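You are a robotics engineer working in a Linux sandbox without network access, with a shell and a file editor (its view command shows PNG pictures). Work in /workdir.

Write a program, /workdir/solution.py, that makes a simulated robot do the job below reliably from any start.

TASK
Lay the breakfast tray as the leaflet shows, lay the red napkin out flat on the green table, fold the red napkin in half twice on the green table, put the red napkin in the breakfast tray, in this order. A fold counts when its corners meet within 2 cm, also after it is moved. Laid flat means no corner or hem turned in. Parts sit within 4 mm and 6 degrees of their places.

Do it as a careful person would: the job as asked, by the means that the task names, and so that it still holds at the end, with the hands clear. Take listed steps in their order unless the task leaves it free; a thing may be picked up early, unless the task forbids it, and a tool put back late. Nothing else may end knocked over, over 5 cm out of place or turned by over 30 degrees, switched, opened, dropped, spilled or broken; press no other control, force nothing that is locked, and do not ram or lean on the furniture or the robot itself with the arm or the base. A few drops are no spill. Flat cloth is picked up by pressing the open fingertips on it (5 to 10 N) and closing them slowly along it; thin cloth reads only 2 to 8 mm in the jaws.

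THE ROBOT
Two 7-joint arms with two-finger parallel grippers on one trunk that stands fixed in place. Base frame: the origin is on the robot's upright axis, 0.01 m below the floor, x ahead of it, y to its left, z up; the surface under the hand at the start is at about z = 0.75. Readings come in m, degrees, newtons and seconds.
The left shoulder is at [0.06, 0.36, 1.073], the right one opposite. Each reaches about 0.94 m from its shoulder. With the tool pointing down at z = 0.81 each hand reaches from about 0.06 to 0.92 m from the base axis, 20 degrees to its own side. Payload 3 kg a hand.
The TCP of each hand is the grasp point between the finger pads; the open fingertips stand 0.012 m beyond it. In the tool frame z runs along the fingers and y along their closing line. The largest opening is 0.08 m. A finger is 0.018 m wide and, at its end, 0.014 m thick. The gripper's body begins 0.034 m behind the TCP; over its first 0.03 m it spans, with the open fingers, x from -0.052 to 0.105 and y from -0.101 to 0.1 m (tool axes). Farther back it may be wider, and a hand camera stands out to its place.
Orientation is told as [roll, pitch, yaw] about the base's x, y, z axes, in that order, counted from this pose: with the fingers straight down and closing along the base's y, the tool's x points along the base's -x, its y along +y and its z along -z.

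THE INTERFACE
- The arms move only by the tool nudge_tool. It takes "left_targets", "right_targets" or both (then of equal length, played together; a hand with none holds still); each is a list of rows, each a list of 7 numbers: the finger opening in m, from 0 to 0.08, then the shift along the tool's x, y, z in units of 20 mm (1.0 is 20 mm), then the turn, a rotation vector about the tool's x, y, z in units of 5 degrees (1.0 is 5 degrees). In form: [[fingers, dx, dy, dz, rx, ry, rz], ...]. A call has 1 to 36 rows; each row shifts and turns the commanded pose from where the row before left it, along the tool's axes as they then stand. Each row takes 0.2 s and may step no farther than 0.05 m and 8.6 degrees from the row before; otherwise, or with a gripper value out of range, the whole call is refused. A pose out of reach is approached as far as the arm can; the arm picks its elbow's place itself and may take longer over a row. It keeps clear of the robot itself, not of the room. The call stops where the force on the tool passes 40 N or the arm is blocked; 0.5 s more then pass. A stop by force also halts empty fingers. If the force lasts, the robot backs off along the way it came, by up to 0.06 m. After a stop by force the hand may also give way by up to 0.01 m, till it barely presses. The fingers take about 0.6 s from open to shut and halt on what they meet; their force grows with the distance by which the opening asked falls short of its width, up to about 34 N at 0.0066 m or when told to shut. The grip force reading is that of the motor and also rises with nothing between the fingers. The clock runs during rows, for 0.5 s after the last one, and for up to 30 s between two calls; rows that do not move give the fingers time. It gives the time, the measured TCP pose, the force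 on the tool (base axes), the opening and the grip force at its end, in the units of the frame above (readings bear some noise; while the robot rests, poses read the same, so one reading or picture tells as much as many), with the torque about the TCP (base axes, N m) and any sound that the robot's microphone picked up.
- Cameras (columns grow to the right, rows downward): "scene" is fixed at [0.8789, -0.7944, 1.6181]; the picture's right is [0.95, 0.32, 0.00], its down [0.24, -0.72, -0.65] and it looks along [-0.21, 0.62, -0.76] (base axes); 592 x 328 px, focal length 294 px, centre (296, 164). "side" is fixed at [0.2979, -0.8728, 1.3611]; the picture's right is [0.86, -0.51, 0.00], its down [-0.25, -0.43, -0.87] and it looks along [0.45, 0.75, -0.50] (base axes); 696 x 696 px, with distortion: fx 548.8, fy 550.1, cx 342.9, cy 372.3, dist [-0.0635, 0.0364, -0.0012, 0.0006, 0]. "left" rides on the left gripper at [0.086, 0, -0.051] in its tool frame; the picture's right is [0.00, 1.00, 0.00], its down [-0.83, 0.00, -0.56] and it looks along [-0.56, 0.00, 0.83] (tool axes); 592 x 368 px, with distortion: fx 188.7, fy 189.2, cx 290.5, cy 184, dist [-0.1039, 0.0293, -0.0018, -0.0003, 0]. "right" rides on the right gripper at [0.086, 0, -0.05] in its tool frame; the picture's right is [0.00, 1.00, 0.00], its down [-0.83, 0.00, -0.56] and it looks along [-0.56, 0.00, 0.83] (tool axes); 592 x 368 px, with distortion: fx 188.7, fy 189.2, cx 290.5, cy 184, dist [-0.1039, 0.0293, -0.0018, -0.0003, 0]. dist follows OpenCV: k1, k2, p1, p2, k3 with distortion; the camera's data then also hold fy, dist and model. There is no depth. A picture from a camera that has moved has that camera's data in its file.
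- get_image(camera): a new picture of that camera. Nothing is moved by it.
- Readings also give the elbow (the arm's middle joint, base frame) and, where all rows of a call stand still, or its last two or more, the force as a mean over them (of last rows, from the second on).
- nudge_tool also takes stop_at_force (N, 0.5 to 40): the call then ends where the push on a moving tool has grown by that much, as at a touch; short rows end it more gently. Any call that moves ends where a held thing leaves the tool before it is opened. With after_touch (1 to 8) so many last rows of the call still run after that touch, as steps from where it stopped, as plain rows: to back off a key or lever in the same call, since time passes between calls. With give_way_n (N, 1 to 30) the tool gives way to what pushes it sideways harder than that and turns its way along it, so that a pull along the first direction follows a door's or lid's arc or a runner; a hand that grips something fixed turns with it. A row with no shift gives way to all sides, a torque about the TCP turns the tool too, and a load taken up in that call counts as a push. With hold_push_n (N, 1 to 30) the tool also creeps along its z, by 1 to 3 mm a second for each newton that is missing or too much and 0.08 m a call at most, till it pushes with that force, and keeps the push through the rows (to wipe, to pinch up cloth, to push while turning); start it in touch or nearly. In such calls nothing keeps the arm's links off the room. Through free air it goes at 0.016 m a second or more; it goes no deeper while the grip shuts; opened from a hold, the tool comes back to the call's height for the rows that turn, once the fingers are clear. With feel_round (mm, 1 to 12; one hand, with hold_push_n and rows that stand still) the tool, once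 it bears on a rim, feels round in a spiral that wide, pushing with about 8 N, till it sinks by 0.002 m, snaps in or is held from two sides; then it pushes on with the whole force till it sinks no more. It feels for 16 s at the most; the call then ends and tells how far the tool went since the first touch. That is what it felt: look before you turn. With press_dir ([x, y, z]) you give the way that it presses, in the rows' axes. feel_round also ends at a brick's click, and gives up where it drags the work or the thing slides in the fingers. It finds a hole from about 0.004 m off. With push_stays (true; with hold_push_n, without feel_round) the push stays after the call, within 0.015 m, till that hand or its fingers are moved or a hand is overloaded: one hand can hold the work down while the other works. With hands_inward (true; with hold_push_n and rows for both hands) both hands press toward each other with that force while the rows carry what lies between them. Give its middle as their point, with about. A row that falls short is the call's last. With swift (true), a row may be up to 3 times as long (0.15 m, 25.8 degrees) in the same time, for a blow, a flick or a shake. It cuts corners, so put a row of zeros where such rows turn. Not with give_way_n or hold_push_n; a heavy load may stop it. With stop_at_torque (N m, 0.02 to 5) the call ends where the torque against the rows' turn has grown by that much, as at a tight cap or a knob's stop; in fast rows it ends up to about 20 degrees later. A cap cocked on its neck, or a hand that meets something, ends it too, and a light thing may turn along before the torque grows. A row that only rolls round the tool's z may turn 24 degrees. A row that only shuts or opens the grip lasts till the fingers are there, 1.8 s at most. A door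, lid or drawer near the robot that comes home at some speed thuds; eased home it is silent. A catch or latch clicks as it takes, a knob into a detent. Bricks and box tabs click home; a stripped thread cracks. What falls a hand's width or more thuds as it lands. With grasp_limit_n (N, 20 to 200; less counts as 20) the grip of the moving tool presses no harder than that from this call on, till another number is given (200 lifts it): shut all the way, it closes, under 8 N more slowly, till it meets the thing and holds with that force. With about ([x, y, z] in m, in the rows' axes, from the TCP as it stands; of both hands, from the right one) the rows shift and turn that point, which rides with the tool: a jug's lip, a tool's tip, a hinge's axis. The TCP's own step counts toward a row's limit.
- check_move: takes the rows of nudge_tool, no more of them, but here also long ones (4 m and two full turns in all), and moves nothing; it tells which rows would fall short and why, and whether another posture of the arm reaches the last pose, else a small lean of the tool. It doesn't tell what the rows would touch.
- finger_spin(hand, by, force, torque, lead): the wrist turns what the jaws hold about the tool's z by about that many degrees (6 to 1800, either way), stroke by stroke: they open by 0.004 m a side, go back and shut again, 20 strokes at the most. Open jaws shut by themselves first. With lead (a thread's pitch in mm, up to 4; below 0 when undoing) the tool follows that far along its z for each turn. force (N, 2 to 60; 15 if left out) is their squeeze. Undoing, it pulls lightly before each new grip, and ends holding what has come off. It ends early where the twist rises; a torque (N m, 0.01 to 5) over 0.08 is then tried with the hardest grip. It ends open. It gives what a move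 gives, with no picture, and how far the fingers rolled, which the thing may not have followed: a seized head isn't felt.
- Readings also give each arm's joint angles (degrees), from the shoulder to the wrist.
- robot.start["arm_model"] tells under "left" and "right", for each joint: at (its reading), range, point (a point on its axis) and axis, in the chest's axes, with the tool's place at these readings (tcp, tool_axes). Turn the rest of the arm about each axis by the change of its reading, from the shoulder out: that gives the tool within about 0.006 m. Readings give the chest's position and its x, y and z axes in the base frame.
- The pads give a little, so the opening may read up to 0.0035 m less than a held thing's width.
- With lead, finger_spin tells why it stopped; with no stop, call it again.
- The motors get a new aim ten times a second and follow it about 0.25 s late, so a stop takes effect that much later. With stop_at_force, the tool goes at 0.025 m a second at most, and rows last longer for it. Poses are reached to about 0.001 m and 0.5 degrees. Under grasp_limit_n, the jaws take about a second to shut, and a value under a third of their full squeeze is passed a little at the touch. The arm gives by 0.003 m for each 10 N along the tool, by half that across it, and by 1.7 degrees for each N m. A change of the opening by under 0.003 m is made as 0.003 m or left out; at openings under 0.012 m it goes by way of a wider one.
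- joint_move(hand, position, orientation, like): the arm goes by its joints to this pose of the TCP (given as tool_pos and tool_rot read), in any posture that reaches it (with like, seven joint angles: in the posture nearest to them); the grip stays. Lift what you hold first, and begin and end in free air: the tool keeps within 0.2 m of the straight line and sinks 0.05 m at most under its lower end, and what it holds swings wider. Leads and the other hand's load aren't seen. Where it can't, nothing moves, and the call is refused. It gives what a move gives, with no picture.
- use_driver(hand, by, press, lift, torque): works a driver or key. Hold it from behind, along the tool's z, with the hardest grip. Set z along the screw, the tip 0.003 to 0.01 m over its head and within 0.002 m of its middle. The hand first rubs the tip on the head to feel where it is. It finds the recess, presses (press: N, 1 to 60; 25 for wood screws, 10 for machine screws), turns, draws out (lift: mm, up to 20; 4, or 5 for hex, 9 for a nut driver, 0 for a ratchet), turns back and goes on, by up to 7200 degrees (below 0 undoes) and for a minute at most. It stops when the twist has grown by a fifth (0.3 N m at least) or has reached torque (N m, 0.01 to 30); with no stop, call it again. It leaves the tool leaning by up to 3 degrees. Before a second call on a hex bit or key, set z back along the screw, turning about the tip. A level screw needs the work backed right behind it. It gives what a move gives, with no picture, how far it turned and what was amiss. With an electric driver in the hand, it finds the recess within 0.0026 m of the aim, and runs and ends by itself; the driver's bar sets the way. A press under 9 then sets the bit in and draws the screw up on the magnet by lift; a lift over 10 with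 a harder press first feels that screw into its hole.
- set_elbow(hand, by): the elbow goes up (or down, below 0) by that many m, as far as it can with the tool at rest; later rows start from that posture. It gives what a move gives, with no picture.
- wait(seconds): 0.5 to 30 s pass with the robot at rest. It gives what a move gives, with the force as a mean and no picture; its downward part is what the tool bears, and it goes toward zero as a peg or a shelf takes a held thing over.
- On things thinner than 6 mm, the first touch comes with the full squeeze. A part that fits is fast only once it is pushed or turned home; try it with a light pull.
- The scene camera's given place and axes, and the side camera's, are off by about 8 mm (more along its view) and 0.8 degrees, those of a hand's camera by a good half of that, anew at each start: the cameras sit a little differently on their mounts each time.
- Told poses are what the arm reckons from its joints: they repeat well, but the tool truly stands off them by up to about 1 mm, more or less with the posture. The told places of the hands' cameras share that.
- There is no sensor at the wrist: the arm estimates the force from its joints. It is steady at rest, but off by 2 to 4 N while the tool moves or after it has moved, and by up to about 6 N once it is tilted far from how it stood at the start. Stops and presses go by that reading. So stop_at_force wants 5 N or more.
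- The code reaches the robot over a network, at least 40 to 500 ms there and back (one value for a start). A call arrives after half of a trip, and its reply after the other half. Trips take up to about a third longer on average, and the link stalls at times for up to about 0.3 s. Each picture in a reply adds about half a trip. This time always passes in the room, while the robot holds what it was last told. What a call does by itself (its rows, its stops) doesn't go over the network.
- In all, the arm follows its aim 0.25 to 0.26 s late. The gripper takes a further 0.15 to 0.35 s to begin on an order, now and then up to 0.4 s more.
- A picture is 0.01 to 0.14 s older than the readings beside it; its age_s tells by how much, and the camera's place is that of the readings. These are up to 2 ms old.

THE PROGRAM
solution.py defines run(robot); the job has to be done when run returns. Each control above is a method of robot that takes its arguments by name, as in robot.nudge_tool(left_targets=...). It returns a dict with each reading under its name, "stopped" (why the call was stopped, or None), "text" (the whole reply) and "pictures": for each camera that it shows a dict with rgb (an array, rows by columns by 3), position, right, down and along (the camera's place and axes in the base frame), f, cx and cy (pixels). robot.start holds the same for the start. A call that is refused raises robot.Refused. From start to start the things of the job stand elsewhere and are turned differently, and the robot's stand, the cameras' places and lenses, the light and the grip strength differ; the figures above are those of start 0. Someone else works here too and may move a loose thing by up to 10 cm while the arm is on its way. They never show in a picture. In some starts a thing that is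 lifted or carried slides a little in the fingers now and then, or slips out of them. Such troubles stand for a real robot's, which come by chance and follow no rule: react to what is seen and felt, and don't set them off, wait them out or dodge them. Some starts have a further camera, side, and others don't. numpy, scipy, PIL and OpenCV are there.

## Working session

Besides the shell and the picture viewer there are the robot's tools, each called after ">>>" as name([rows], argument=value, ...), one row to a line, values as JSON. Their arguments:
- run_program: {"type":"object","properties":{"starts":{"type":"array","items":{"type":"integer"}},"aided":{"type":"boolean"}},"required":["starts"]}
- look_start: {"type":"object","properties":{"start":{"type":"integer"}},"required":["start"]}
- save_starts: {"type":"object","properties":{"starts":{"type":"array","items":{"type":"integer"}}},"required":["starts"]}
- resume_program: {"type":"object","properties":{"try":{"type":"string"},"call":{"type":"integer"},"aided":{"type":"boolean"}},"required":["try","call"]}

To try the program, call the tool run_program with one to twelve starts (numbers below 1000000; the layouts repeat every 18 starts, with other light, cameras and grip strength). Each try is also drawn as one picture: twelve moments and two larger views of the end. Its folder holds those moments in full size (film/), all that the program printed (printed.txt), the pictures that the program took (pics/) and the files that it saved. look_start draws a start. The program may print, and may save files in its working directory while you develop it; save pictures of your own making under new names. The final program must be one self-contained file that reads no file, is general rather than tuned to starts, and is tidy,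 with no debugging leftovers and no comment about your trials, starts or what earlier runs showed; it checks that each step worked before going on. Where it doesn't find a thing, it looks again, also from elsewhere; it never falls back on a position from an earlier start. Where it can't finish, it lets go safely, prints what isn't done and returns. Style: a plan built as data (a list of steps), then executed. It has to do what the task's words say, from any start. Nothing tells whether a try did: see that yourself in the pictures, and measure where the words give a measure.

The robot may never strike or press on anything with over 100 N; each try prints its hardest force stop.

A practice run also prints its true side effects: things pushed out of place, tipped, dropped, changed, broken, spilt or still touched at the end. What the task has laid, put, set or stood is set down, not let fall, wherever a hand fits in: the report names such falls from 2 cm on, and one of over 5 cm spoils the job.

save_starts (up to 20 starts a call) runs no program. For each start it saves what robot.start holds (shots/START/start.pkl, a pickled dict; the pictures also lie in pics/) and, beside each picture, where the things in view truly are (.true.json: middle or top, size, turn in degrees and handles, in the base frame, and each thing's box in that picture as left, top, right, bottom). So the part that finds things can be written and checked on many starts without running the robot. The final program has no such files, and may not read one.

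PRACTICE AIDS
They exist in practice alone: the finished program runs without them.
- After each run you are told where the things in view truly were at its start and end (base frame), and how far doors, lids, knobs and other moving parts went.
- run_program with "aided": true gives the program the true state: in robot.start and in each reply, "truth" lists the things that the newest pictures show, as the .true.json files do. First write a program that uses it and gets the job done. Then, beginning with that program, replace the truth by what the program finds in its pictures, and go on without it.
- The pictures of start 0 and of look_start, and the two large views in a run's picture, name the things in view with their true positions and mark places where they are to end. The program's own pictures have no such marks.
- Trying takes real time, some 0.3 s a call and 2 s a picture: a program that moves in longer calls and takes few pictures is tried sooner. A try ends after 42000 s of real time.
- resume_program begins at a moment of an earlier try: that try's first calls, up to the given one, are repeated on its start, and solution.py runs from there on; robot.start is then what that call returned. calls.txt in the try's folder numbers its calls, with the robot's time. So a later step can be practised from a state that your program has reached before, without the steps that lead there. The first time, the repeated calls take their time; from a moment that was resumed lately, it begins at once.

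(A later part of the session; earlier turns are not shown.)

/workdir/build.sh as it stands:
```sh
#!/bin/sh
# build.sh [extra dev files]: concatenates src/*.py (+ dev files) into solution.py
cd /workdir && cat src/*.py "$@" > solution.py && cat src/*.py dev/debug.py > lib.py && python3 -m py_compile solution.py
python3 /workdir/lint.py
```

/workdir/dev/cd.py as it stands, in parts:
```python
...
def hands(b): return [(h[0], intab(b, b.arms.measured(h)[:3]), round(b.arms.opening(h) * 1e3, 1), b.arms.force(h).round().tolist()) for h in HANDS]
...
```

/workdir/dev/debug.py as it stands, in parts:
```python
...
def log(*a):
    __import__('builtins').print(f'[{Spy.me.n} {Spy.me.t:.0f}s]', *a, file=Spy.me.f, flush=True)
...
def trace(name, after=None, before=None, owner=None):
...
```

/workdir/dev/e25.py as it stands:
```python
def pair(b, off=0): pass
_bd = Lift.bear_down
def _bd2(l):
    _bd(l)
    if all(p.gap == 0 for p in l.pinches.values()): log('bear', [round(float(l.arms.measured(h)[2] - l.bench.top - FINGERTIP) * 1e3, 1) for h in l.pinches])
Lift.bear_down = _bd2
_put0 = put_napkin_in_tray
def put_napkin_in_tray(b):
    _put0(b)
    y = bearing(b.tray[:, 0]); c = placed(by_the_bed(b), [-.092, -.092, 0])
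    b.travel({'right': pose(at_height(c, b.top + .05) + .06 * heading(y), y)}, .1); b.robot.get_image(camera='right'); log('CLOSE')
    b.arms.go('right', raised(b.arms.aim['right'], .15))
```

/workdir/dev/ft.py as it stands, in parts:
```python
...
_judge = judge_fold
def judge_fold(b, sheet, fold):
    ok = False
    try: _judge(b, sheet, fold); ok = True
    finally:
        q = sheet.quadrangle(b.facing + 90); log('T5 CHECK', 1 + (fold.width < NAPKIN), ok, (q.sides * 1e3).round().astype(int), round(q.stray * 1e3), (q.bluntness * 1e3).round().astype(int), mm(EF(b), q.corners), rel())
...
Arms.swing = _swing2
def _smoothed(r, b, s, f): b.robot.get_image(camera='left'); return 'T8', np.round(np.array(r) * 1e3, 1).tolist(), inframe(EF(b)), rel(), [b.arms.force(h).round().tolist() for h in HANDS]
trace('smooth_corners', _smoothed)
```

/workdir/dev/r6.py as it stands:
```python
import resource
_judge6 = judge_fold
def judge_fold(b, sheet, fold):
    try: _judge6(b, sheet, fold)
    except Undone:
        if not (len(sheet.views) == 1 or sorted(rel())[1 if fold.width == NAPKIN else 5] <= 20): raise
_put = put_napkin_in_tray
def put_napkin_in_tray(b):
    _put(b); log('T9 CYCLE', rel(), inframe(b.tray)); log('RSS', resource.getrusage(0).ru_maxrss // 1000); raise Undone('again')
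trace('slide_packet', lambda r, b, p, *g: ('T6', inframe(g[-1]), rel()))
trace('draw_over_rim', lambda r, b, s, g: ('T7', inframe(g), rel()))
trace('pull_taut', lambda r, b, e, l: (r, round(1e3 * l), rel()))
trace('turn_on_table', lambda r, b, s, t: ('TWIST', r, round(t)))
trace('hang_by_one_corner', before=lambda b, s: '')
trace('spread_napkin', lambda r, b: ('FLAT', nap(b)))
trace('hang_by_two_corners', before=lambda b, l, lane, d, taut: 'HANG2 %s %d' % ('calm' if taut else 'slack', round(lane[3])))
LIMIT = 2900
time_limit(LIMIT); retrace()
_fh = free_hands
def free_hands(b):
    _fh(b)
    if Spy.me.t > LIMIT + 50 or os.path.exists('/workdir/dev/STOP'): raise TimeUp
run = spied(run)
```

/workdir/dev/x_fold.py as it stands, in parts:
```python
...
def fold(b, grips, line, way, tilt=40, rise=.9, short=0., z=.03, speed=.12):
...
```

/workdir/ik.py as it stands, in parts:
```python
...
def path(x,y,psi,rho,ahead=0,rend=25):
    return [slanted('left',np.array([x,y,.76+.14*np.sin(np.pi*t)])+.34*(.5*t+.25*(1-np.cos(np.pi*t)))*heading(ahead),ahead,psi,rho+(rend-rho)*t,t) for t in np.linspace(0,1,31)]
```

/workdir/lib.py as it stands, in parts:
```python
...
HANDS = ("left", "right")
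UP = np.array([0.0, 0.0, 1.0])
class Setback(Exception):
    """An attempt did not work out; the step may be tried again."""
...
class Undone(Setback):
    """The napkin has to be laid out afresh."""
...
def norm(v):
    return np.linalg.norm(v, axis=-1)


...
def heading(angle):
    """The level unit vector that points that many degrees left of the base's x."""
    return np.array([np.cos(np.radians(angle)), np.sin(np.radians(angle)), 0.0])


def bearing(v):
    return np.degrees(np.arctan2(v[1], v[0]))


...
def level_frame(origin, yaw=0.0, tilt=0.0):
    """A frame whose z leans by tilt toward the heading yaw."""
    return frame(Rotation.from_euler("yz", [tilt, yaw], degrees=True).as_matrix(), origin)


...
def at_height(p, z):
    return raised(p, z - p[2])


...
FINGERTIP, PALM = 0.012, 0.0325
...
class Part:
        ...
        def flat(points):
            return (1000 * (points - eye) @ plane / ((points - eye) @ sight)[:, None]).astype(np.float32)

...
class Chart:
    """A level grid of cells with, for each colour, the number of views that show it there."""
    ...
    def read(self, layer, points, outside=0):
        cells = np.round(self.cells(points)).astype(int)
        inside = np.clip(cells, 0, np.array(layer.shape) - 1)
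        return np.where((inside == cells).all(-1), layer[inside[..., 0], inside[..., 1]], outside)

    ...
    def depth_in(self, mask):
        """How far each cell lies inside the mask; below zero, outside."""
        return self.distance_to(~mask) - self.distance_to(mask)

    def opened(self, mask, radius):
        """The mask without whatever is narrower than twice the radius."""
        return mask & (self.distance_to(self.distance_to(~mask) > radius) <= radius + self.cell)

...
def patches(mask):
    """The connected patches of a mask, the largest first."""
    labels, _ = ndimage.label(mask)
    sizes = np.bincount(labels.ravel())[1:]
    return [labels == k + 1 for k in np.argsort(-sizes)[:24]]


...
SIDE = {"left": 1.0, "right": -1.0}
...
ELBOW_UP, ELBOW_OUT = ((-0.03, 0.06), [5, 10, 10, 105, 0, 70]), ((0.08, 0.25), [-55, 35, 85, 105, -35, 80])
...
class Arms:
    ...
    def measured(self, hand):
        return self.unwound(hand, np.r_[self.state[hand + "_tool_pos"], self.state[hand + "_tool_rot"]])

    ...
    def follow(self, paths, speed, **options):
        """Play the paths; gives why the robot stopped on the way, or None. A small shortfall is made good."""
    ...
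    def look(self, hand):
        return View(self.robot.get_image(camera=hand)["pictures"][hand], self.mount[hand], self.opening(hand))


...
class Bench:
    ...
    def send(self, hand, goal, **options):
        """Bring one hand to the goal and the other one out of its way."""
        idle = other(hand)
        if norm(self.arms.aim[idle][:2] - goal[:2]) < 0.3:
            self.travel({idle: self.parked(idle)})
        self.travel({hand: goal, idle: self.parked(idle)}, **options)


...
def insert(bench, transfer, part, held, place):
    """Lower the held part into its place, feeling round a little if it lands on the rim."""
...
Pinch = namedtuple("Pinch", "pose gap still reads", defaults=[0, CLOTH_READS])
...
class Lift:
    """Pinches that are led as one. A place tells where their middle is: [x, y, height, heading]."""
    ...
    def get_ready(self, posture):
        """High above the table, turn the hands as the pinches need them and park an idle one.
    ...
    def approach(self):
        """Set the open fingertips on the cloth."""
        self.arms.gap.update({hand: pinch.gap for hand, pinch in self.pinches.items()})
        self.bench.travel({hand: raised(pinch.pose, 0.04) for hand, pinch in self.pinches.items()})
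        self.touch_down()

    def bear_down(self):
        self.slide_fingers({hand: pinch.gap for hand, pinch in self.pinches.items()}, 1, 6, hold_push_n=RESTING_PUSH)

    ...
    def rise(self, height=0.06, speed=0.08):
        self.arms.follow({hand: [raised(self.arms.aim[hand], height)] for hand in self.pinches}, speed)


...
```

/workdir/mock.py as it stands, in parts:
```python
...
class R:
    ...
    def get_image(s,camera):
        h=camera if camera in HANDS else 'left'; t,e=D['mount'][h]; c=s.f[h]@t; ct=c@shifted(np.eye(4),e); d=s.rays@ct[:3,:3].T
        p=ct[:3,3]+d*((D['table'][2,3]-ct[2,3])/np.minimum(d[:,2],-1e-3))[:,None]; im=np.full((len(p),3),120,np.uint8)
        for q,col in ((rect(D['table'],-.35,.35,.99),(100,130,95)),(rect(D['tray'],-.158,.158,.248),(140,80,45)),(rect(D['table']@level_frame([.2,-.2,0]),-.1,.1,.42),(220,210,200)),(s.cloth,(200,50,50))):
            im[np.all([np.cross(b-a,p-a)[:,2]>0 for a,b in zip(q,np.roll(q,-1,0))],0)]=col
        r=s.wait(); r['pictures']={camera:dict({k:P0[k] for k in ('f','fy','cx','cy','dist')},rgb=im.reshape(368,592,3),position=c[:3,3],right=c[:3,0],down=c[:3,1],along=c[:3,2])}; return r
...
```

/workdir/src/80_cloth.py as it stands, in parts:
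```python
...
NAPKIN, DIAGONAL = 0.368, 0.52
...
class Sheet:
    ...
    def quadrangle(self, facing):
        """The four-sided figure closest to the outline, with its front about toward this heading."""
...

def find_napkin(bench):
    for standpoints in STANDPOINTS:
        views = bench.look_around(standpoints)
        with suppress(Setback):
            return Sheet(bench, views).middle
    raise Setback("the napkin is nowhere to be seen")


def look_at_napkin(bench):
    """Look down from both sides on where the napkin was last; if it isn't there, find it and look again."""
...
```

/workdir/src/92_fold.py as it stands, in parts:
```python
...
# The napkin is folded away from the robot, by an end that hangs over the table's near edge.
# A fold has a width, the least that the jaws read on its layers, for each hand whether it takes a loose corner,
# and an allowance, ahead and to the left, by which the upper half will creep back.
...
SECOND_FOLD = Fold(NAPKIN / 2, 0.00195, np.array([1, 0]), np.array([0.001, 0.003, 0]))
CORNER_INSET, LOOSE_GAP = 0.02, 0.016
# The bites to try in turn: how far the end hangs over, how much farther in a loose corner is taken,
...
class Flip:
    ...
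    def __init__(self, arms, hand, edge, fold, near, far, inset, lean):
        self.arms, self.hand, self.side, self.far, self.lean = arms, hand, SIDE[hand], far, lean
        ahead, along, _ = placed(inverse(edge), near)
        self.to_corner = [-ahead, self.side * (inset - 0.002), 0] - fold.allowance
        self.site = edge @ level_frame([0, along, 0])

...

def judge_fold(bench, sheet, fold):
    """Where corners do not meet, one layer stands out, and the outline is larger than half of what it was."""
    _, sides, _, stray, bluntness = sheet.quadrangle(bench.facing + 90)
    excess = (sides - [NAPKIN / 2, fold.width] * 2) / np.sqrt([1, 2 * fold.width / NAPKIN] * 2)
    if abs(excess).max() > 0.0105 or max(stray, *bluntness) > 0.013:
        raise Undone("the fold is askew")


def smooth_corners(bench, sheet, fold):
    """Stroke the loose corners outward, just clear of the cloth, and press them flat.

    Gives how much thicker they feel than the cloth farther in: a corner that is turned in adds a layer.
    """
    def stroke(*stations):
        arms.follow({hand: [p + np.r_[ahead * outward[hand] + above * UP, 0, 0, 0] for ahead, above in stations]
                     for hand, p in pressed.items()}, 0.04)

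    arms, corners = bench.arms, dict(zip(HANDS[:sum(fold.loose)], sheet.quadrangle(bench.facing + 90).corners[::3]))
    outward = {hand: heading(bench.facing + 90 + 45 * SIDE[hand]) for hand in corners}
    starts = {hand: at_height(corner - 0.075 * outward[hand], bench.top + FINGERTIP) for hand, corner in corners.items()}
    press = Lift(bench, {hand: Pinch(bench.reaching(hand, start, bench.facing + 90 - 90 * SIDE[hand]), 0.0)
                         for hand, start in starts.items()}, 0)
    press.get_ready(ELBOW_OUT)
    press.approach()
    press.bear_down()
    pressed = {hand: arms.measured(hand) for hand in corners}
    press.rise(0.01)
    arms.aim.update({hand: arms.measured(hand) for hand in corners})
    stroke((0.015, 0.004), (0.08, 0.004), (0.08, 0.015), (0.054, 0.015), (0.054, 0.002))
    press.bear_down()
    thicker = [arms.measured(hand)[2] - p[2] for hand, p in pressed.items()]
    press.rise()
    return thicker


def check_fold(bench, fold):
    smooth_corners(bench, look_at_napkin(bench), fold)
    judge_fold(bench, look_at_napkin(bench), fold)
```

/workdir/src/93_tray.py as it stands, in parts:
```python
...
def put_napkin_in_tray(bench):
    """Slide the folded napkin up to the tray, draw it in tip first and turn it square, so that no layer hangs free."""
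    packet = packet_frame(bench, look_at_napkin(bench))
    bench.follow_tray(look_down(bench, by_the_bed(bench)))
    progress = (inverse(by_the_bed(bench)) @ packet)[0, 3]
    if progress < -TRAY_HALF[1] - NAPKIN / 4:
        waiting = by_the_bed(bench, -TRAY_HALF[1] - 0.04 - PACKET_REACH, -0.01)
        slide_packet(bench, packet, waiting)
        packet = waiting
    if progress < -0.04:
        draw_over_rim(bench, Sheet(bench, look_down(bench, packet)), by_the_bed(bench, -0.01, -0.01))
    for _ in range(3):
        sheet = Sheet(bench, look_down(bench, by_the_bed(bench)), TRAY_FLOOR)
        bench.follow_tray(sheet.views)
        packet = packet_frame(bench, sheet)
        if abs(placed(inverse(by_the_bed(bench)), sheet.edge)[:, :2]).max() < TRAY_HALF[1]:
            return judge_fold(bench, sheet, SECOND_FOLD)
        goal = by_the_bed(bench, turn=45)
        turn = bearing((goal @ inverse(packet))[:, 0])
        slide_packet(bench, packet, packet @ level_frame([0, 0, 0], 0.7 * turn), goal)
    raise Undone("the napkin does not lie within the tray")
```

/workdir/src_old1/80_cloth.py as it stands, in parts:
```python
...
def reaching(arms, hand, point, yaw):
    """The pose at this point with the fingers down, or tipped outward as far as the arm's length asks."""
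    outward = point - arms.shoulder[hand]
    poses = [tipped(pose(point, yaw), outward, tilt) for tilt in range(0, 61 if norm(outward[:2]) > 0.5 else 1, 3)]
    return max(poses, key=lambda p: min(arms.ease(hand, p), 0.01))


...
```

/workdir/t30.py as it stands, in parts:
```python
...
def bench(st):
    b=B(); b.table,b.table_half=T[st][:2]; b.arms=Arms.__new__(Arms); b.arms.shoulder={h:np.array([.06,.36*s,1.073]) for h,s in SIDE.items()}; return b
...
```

View /workdir/pics/a.png

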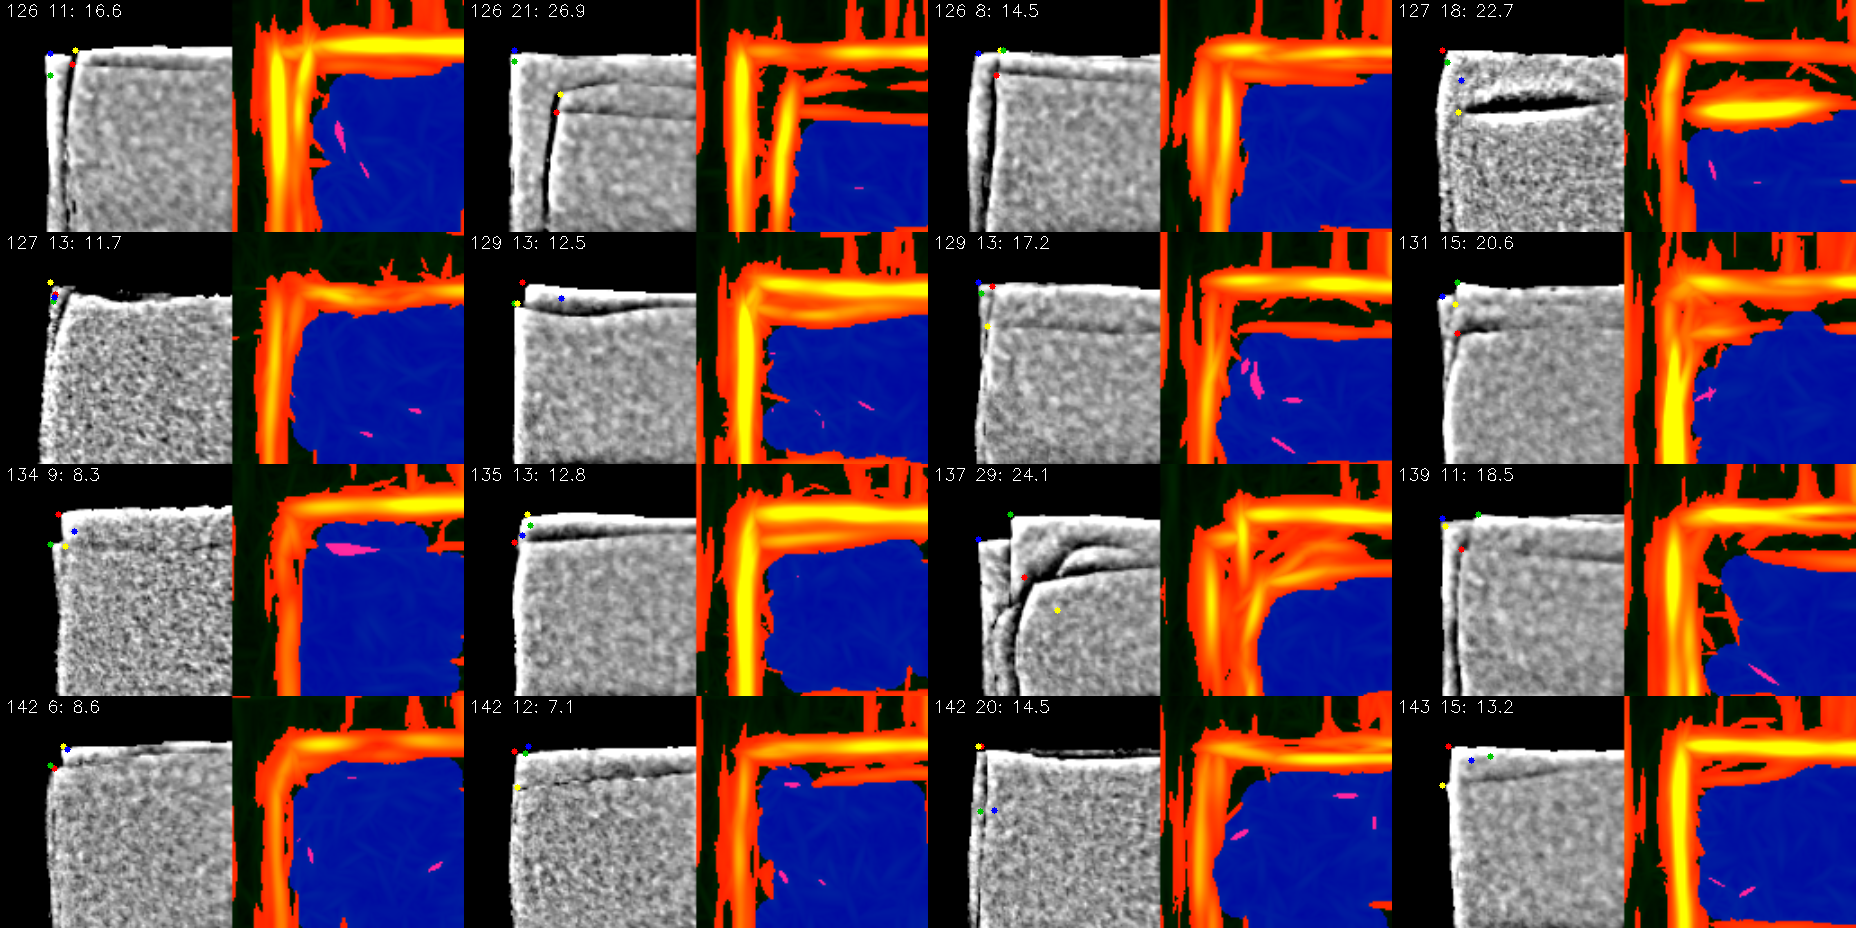

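```bash
cd /workdir && cat > /tmp/e.py <<'E'
import sys; sys.path.insert(0,'/workdir'); from ed import *
f='src/92_fold.py'
s=open(f).read()
a=s.index('# A fold has a width'); b=s.index('CORNER_INSET, LOOSE_GAP')
s=s[:a]+'''# A fold has a width and the least that the jaws read on its layers. Each hand takes a loose corner or a crease,
# with an allowance, ahead and to the left, for what the cloth will creep back. When it is made, each side may be
# too long by its slack, and the top layer's corner may lie back by the setback.
Fold = namedtuple("Fold", "width reads loose allowance slack setback")
FIRST_FOLD = Fold(NAPKIN, 0.001, np.array([1, 1]), {"left": [0.004, 0, 0], "right": [0.004, 0, 0]},
                  [0.008, 0.014, 0.008, 0.012], 0.0125)
SECOND_FOLD = Fold(NAPKIN / 2, 0.00195, np.array([1, 0]), {"left": [0.0015, 0.003, 0], "right": [-0.002, 0.003, 0]},
                   [0.0085, 0.011, 0.0125, 0.012], 0.0165)
'''+s[b:]
s=s.replace("self.to_corner = [-ahead, self.side * (inset - 0.002), 0] - fold.allowance","self.to_corner = np.array([-ahead, self.side * (inset - 0.002), 0]) - fold.allowance[hand]")
a=s.index('def judge_fold')
s=s[:a]+'''def smooth_corners(bench, sheet, fold):
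    """Stroke the loose corners outward, just clear of the cloth, and press them flat."""
    def stroke(*stations):
        arms.follow({hand: [p + np.r_[ahead * outward[hand] + above * UP, 0, 0, 0] for ahead, above in stations]
                     for hand, p in pressed.items()}, 0.04)

    arms, front = bench.arms, bench.facing + 90
    outward = {hand: heading(front + 45 * SIDE[hand]) for hand in HANDS[:sum(fold.loose)]}
    starts = {hand: at_height(corner - 0.075 * outward[hand], bench.top + FINGERTIP)
              for hand, corner in zip(outward, sheet.quadrangle(front).corners[::3])}
    press = Lift(bench, {hand: Pinch(bench.reaching(hand, start, front - 90 * SIDE[hand]), 0.0)
                         for hand, start in starts.items()}, 0)
    press.get_ready(ELBOW_OUT)
    press.approach()
    press.bear_down()
    pressed = {hand: arms.measured(hand) for hand in starts}
    press.rise(0.01)
    arms.aim.update({hand: arms.measured(hand) for hand in starts})
    stroke((0.015, 0.004), (0.08, 0.004), (0.08, 0.015), (0.054, 0.015), (0.054, 0.002))
    press.bear_down()
    press.rise()


def judge_fold(bench, sheet, fold, hands=HANDS):
    """Where corners do not meet, the outline is larger than half of what it was, or a close look shows a step."""
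    front = bench.facing + 90
    corners, sides, _, stray, bluntness = sheet.quadrangle(front)
    excess = sides - [NAPKIN / 2, fold.width] * 2
    if max(*excess - fold.slack, *-0.018 - excess, stray - 0.0075, *bluntness[::3] * fold.loose - 0.0095) > 0:
        raise Undone("the fold is askew")
    for hand, side, corner in zip(hands[:sum(fold.loose)], SIDE.values(), corners[::3]):
        yaw = front - 90 * side
        bench.send(hand, bench.reaching(hand, corner + 0.07 * heading(yaw) + 0.045 * UP, yaw))
        if setback(bench.arms.look(hand), level_frame(corner, front + 135 + 45 * side)) > fold.setback:
            raise Undone("the corners do not meet")


def check_fold(bench, fold):
    smooth_corners(bench, look_at_napkin(bench), fold)
    judge_fold(bench, look_at_napkin(bench), fold)

'''
s=s.replace('may lie back by the setback.','may lie back by the step.').replace('slack setback"','slack step"').replace('if setback(bench','if step_at(bench').replace('fold.setback','fold.step')
open(f,'w').write(s)
sub('src/80_cloth.py','def find_napkin(bench):','''def step_at(view, corner):
    """How far the top layer lies back from the tip of a folded corner; x and y of that frame run along the hems.

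    The top layer is the smooth patch within the fine lines that its hems draw on the layers below.
    """
    chart = Chart([view], corner @ level_frame([0.02, 0.02, 0.004]), (0.034, 0.034), 0.0005)
    cloth = ndimage.binary_fill_holes(~chart.opened(~chart.closest["red"], 0.002))
    inner = chart.depth_in(cloth) > 0.015
    if cloth.all() or not inner.any():
        raise Setback("the napkin's corner is not in view")
    shade = np.log(chart.rgb[..., 0] + 10)
    shade -= cv2.GaussianBlur(shade, (0, 0), 4)
    lines = np.max([np.hypot(*(cv2.filter2D(shade, -1, cv2.getGaborKernel((41, 41), 2.5, way, 9, 0.3, phase))
                               for phase in (0, np.pi / 2))) for way in np.radians(range(0, 180, 15))], axis=0)
    smooth = patches(chart.opened(ndimage.binary_fill_holes(cloth & (lines < 2 * np.median(lines[inner]))), 0.006))
    tip = chart.points[cloth][np.argwhere(cloth).sum(axis=1).argmin()]
    return norm(chart.points[smooth[0]] - tip).min() - 0.004 if smooth else np.inf


def find_napkin(bench):''')
sub('src/93_tray.py','judge_fold(bench, sheet, SECOND_FOLD)','judge_fold(bench, sheet, SECOND_FOLD, ["right"])')
sub('dev/ft.py',"def judge_fold(b, sheet, fold):","def judge_fold(b, sheet, fold, *h):")
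sub('dev/ft.py',"_judge(b, sheet, fold)","_judge(b, sheet, fold, *h)")
sub('dev/ft.py',"def _smoothed(r, b, s, f): b.robot.get_image(camera='left'); return 'T8', np.round(np.array(r) * 1e3, 1).tolist(),","trace('step_at', lambda r, v, c: ('TS', round(min(r, 1) * 1e3, 1), c[:3, 3].round(4).tolist(), round(bearing(c[:, 0]), 1)))\ndef _smoothed(r, b, s, f): return 'T8', [],")
sub('dev/r6.py',"def judge_fold(b, sheet, fold):","def judge_fold(b, sheet, fold, *h):")
sub('dev/r6.py',"_judge6(b, sheet, fold)","_judge6(b, sheet, fold, *h)")
s=open('dev/e25.py').read(); open('dev/e25.py','w').write(s[:s.index('_bd = ')])
E
python3 /tmp/e.py
./build.sh dev/debug.py dev/cd.py dev/x.py dev/ft.py dev/e25.py dev/r6.py dev/e20.py; cat lint.py; cat dev/debug.py dev/cd.py dev/x.py | head -230
```

```text
long lines 3
"""duplicate, unused and undefined top-level names, long lines in src"""
import ast,glob,collections,builtins,re
s=''.join(open(f).read() for f in sorted(glob.glob('/workdir/src/*.py'))); t=ast.parse(s); names=[]
for n in t.body:
    if isinstance(n,(ast.FunctionDef,ast.ClassDef)): names.append(n.name)
    elif isinstance(n,ast.Assign): names+=[x.id for g in n.targets for x in ast.walk(g) if isinstance(x,ast.Name)]
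    elif isinstance(n,(ast.Import,ast.ImportFrom)): names+=[a.asname or a.name for a in n.names]
meth=[m.name for n in t.body if isinstance(n,ast.ClassDef) for m in n.body if isinstance(m,ast.FunctionDef)]
loads={x.id for x in ast.walk(t) if isinstance(x,ast.Name) and isinstance(x.ctx,ast.Load)}; attrs={x.attr for x in ast.walk(t) if isinstance(x,ast.Attribute) and isinstance(x.ctx,ast.Load)}
und=set()
for n in t.body:
    for f in ([n] if not isinstance(n,ast.ClassDef) else n.body):
        local={x.id for x in ast.walk(f) if isinstance(x,ast.Name) and not isinstance(x.ctx,ast.Load)}|{x.arg for x in ast.walk(f) if isinstance(x,ast.arg)}|{x.name for x in ast.walk(f) if isinstance(x,(ast.FunctionDef,ast.ExceptHandler))}
        used={x.id for x in ast.walk(f) if isinstance(x,ast.Name) and isinstance(x.ctx,ast.Load)}
        und|=used-local-set(names)-set(dir(builtins))-set(meth)
        if isinstance(f,ast.FunctionDef):
            idle=local-used-{'_',f.name,None,'self','eye'}
            if idle: print('idle in',f.name,idle)
for what,v in (('duplicate',[k for k,c in collections.Counter(names).items() if c>1]),('unused',[k for k in names+meth if k not in loads|attrs and k not in('run','__init__')]),('undefined',und),('long lines',sum(len(l)>120 for l in s.split('\n')))):
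    if v: print(what,v)

# ======== development only ========
import pickle, time, traceback
np.set_printoptions(precision=4, suppress=True, linewidth=200)
TRUE = dict(zip(PARTS, ['blue juice glass', 'white egg cup', 'small honey jar', 'salt shaker', 'white egg']))
JOINTS = []
class Spy:
    me = None
    def __init__(s, robot):
        s.r = robot; s.start = robot.start; s.Refused = robot.Refused; s.n = 0; s.t = 0; s.truth = {}; Spy.me = s; s.last = None; s.pics = {}; s.f = open('log.txt', 'w'); s.t0 = time.time()
    def __getattr__(s, name):
        def call(**kw):
            r = getattr(s.r, name)(**kw); s.n += 1
            if 'time_s' in r: s.t = r['time_s']; s.last = r; JOINTS.append((s.n, {k: r[k] for k in r if k.endswith(('angles', 'elbow', 'tool_pos', 'tool_rot', '_force', 'gap'))}))
            for t in r.get('truth') or []: s.truth[t['name'] + ('_top' if 'top' in t else '')] = t
            ex = [l for l in r['text'].split('\n') if not l.startswith(('left_', 'right_', 'chest', 'time_s', 'left joints', 'right joints', 'taken', 'stops so far', 'hardest press')) and 'as much as was asked' not in l]
            if ex and name != 'check_move': log('  !', name, str(ex)[:260])
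            if name == 'check_move': s.checked = r['text']
            if name == 'get_image':
                c = kw['camera']; s.pics[s.n] = dict({k: v for k, v in r['pictures'][c].items() if k != 'rgb'}, cam=c, truth=dict(s.truth), read={k: v for k, v in (s.last or {}).items() if k not in ('text', 'truth', 'pictures')})
            return r
        return call
def log(*a):
    __import__('builtins').print(f'[{Spy.me.n} {Spy.me.t:.0f}s]', *a, file=Spy.me.f, flush=True)
def true_frame(part):
    t = Spy.me.truth.get(TRUE[part])
    return None if t is None else level_frame(t['centre'], t['yaw'] - 90, t['tilt'])
def fr(f): return None if f is None else f'{(f[:3, 3] * 1e3).round(1)} tilt {angle_between(f[:3, 2], UP):.1f}@{bearing(f[:, 2]):.0f}'
def trace(name, after=None, before=None, owner=None):
    fn = getattr(owner, name) if owner else globals()[name]
    def w(*a, **k):
        if before: log(name, '>', before(*a, **k))
        try: r = fn(*a, **k)
        except Setback as e:
            if not getattr(e, 'seen', 0): log('SETBACK in', name, e); e.seen = 1
            raise
        if after: log(name, after(r, *a, **k))
        return r
    setattr(owner, name, w) if owner else globals().__setitem__(name, w)
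def true_held(b, hand, part):
    t = true_frame(part)
    return None if t is None else inverse(tool_frame(b.arms.measured(hand))) @ t
trace('locate', lambda r, b, p: (p.name, [q.name[:5] for q in b.parts], fr(b.parts[p]), fr(true_frame(p))))
trace('uncover', lambda r, b, p: p.name)
trace('make_room', lambda r, b, p: p.name)
trace('plan_transfer', lambda r, b, p, g: r and (r.hand, round(float(r.cost), 1), r.take.round(3).tolist(), r.give.round(3).tolist(), 'direct' if r.goal is g else 'relay'))
trace('pick_up', lambda r, b, h, p, t: (fr(r), fr(true_held(b, h, p)), b.arms.opening(h)))
trace('check_hold', lambda r, b, h, p, held, v: ('same' if r is held else 'SLID ' + fr(r), fr(true_held(b, h, p)), b.arms.opening(h)))
trace('touch', lambda r, a, h, g, *x: (r, ((a.measured(h) - g)[:3] * 1e3).round(1).tolist(), a.force(h).tolist()), owner=Arms)
trace('seen_in_seat', lambda r, b, p, pl, h: ('goal', fr(seat(b, p, pl)), 'seen', fr(r), 'true', fr(true_frame(p))))
trace('lay_part')
BENCH = []
_init = Bench.__init__
def _keep(self, robot): _init(self, robot); BENCH.append(self)
Bench.__init__ = _keep
def spied(fn):
    def run(robot):
        spy = Spy(robot)
        try: fn(spy)
        except Exception as e: type(e).__name__ == 'TimeUp' or log(traceback.format_exc()) or __import__('builtins').print(traceback.format_exc()[-200:])
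        finally:
            b = BENCH[-1]
            log('END real', round(time.time() - spy.t0))
            pickle.dump(dict(joints=JOINTS, pics=spy.pics, mount={h: (m.told, m.error) for h, m in b.arms.mount.items()}, table=b.table, half=b.table_half, tray=b.tray), open('data.pkl', 'wb'))
    return run
import os
def tp(b, x, y, z=0.0): return placed(b.table, [x, y, z])
def intab(b, p): return (placed(inverse(b.table), p) * 1e3).round().astype(int).tolist()
def own(): return np.array(Spy.me.truth['red napkin']['own_corners'])
def face(): o = own(); return '+' if np.cross(o[1] - o[0], o[2] - o[1])[2] > 0 else '-'
def nap(b):
    t = Spy.me.truth.get('red napkin')
    return t and (intab(b, t['own_corners']), t['lies_open'], round((t['top_z'] - b.top) * 1e3))
def gaps(b): return [round(b.arms.opening(h) * 1e3, 1) for h in HANDS]
def hands(b): return [(h[0], intab(b, b.arms.measured(h)[:3]), round(b.arms.opening(h) * 1e3, 1), b.arms.force(h).round().tolist()) for h in HANDS]
def snap(b, cam='scene'):
    b.robot.get_image(camera=cam); log('snap', nap(b), hands(b))
_sheet = Sheet.__init__
def _sheet2(self, b, views, *a):
    _sheet(self, b, views, *a)
    c = self.chart; im = c.rgb.astype(np.uint8).copy()
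    def cell(p): return tuple(int(q) for q in np.round(c.cells(p))[::-1])
    for p in self.edge[::3]: cv2.circle(im, cell(p), 0, (255, 255, 0), -1)
    for q in self.corners: cv2.circle(im, cell(q.point), 5 + int(6 * q.squareness), (0, 255, 255), 1)
    if 'red napkin' in Spy.me.truth:
        for p, col in zip(own(), [(255, 255, 255), (0, 0, 255), (0, 0, 0), (255, 0, 255)]): cv2.circle(im, cell(p), 3, col, -1)
    b.pic = (im, cell, Spy.me.n); save_top(b)
    q = self.quadrangle(0); log('sheet', (q.sides * 1e3).round().astype(int), round(q.stray * 1e3), nap(b))
def save_top(b):
    im = b.pic[0][15:325, 30:][::-1, ::-1].copy()
    cv2.putText(im, f'{b.pic[2]}', (44, 34), 0, 0.6, (255, 255, 255), 1)
    cv2.imwrite(f'top_{b.pic[2]:04d}.png', im[..., ::-1])
Sheet.__init__ = _sheet2
def restored(robot, src):
    b = Bench(robot); D = pickle.load(open(f'/workdir/runs/{src}/data.pkl', 'rb'))
    for h in HANDS: b.arms.mount[h].error = D['mount'][h][1]
    b.table, b.table_half, b.tray = D['table'], D['half'], D['tray']
    return b
def rel():
    if 'red napkin' not in Spy.me.truth: return None
    o = own(); return (norm(o[:, None] - o) * 1e3).round().astype(int)[np.triu_indices(4, 1)].tolist()
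def inlift(l):
    if 'red napkin' not in Spy.me.truth: return None
    return (placed(inverse(level_frame([*l.place[:2], l.bench.top], l.place[3])), own()) * 1e3).round().astype(int).tolist()
def shot(b, cam):
    im = np.array(b.robot.get_image(camera=cam)['pictures'][cam]['rgb'], np.uint8)
    im = cv2.resize(im, (500, 500))[120:420, 100:460] if cam == 'side' else im[20:320, 110:470] if cam == 'scene' else cv2.resize(im[:340, 86:494], (360, 300))
    cv2.imwrite(f'shot_{Spy.me.n:04d}.png', im[..., ::-1])
def swivel(b):
    out = []
    for h in HANDS:
        s = b.arms.shoulder[h]; d = b.arms.measured(h)[:3] - s
        out.append(int(SIDE[h] * (np.array(b.arms.state[h + '_elbow']) - s) @ heading(bearing(d) + 90) * 100))
    return out
_take = Lift.take
def _take2(l, *a, **k):
    b = l.bench; n0 = len(b.tried)
    ok = False
    try: _take(l, *a, **k); ok = True
    finally:
        for h, p in l.pinches.items():
            miss = not ok and any(q is p.pose for q in b.tried[n0:])
            log('PINCH', h[0], 'gap', p.gap, 'MISS' if miss else round(b.arms.opening(h) * 1e3, 1), intab(b, p.pose[:3])[:2], 'yaw', round(p.pose[5]), 'lean', round(p.pose[4]), 'sw', swivel(b)[h == 'right'])
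            if hasattr(b, 'pic'): cv2.line(b.pic[0], *[b.pic[1](p.pose[:3] + k * p.gap / 2 * heading(p.pose[5] + 90)) for k in (1, -1)], (0, 0, 0) if miss else (255, 255, 255), 2)
        if hasattr(b, 'pic'): save_top(b)
Lift.take = _take2
trace('stretch', lambda r, l: round(l.span(), 3), owner=Lift)
trace('lay', lambda r, l, lane, d, *a: (intab(l.bench, lane[:3])[:2], round(lane[3]), 'run%d' % round(1e3 * (d.run - d.length)), gaps(l.bench), inlift(l)), owner=Lift)
trace('let_go_of_hem', lambda r, l, *a: inlift(l), owner=Lift)
trace('push_over', lambda r, l: inlift(l), owner=Lift)
_cf = Arms.can_follow
def _cf2(a, paths):
    r = _cf(a, paths)
    if not r: log('CANNOT', getattr(Spy.me, 'checked', '')[:330].replace('\n', ' '))
    return r
Arms.can_follow = _cf2
trace('packet_frame', lambda r, b, s: ('PACKET', rel()))
trace('free_hands')
def print(*a): log('PRINT', *a)
def retrace():
    PLAN[:] = [s._replace(action=globals().get(s.action.__name__, s.action)) for s in PLAN]
def closeup(b, h, pt, yaw, z=.05):
    b.arms.gap[h] = OPEN
    b.travel({h: pose(at_height(pt, b.top + z) + .02 * heading(yaw), yaw)}, .08); shot(b, h)
class TimeUp(Exception): pass
def time_limit(seconds):
    look = globals()['look_at_napkin']
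    def limited(b):
        s = look(b)
        if Spy.me.t > seconds or os.path.exists('/workdir/dev/STOP'): raise TimeUp
        return s
    globals()['look_at_napkin'] = limited
def inframe(f): return (placed(inverse(f), own()) * 1e3).round().astype(int).tolist()
import json
def variant():
    q = json.load(open('/workdir/dev/queue.json')); json.dump(q[1:], open('/workdir/dev/queue.json', 'w')); log('VARIANT', q[0]); return q[0]
def zoom(b, cam='right', box=np.s_[90:340, 140:440]):
    im = np.array(b.robot.get_image(camera=cam)['pictures'][cam]['rgb'], np.float32)[box]
    im = 255 * np.clip(im / np.percentile(im, 99), 0, 1) ** .7
    cv2.imwrite(f'shot_{Spy.me.n:04d}.png', cv2.resize(im, (360, 300), interpolation=cv2.INTER_CUBIC).clip(0, 255).astype(np.uint8)[..., ::-1])
def joints(b): return [np.round(b.arms.state[h + '_joint angles']).astype(int).tolist() for h in HANDS]
```

>>> resume_program(try="034_start7", call=305, aided=true)

```text
start 7: the program ran to its end; ended at 960 s after 174 calls; force stops 2, the hardest at 40 N; side effects: none; picture: runs/154_start7/film.png
truly, at the start (base frame, m): blue juice glass middle [0.682, 0.247, 0.79], turned -34.0 degrees; white egg cup middle [0.599, 0.129, 0.775], turned 44.0 degrees; small honey jar middle [0.743, 0.006, 0.772], turned -94.0 degrees; salt shaker middle [0.455, 0.145, 0.781], turned -88.0 degrees; white egg middle [0.517, 0.248, 0.768], turned 46.0 degrees; red napkin middle [0.606, -0.141, 0.769], its own corners [[0.62, -0.041, 0.756], [0.515, -0.115, 0.753], [0.532, -0.257, 0.749], [0.705, -0.144, 0.749]], 31% lying open; green table top [0.658, -0.129, 0.749], turned -88.0 degrees; breakfast tray top [0.488, -0.461, 0.755], turned -88.0 degrees; egg rest middle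 [0.391, 0.27, 0.756], turned -88.0 degrees; breakfast tray middle [0.522, -0.46, 0.758], turned -88.0 degrees
truly, at the end (base frame, m): blue juice glass middle [0.638, -0.375, 0.796], turned -35.0 degrees; white egg cup middle [0.641, -0.434, 0.781], turned -61.0 degrees; small honey jar middle [0.644, -0.491, 0.778], turned -49.0 degrees; salt shaker middle [0.646, -0.544, 0.787], turned -43.0 degrees; white egg middle [0.641, -0.435, 0.819], turned -148.0 degrees; red napkin middle [0.486, -0.459, 0.758], its own corners [[0.397, -0.377, 0.756], [0.392, -0.377, 0.757], [0.393, -0.377, 0.759], [0.392, -0.372, 0.755]], 25% lying open; green table top [0.658, -0.129, 0.749], turned -88.0 degrees; breakfast tray top [0.488, -0.462, 0.755], turned -88.0 degrees; breakfast tray middle [0.522, -0.46, 0.758], turned -88.0 degrees; egg rest middle [0.391, 0.27, 0.756], turned -88.0 degrees; breakfast tray leaflet middle [0.874, -0.341, 0.881], turned -84.0 degrees
```

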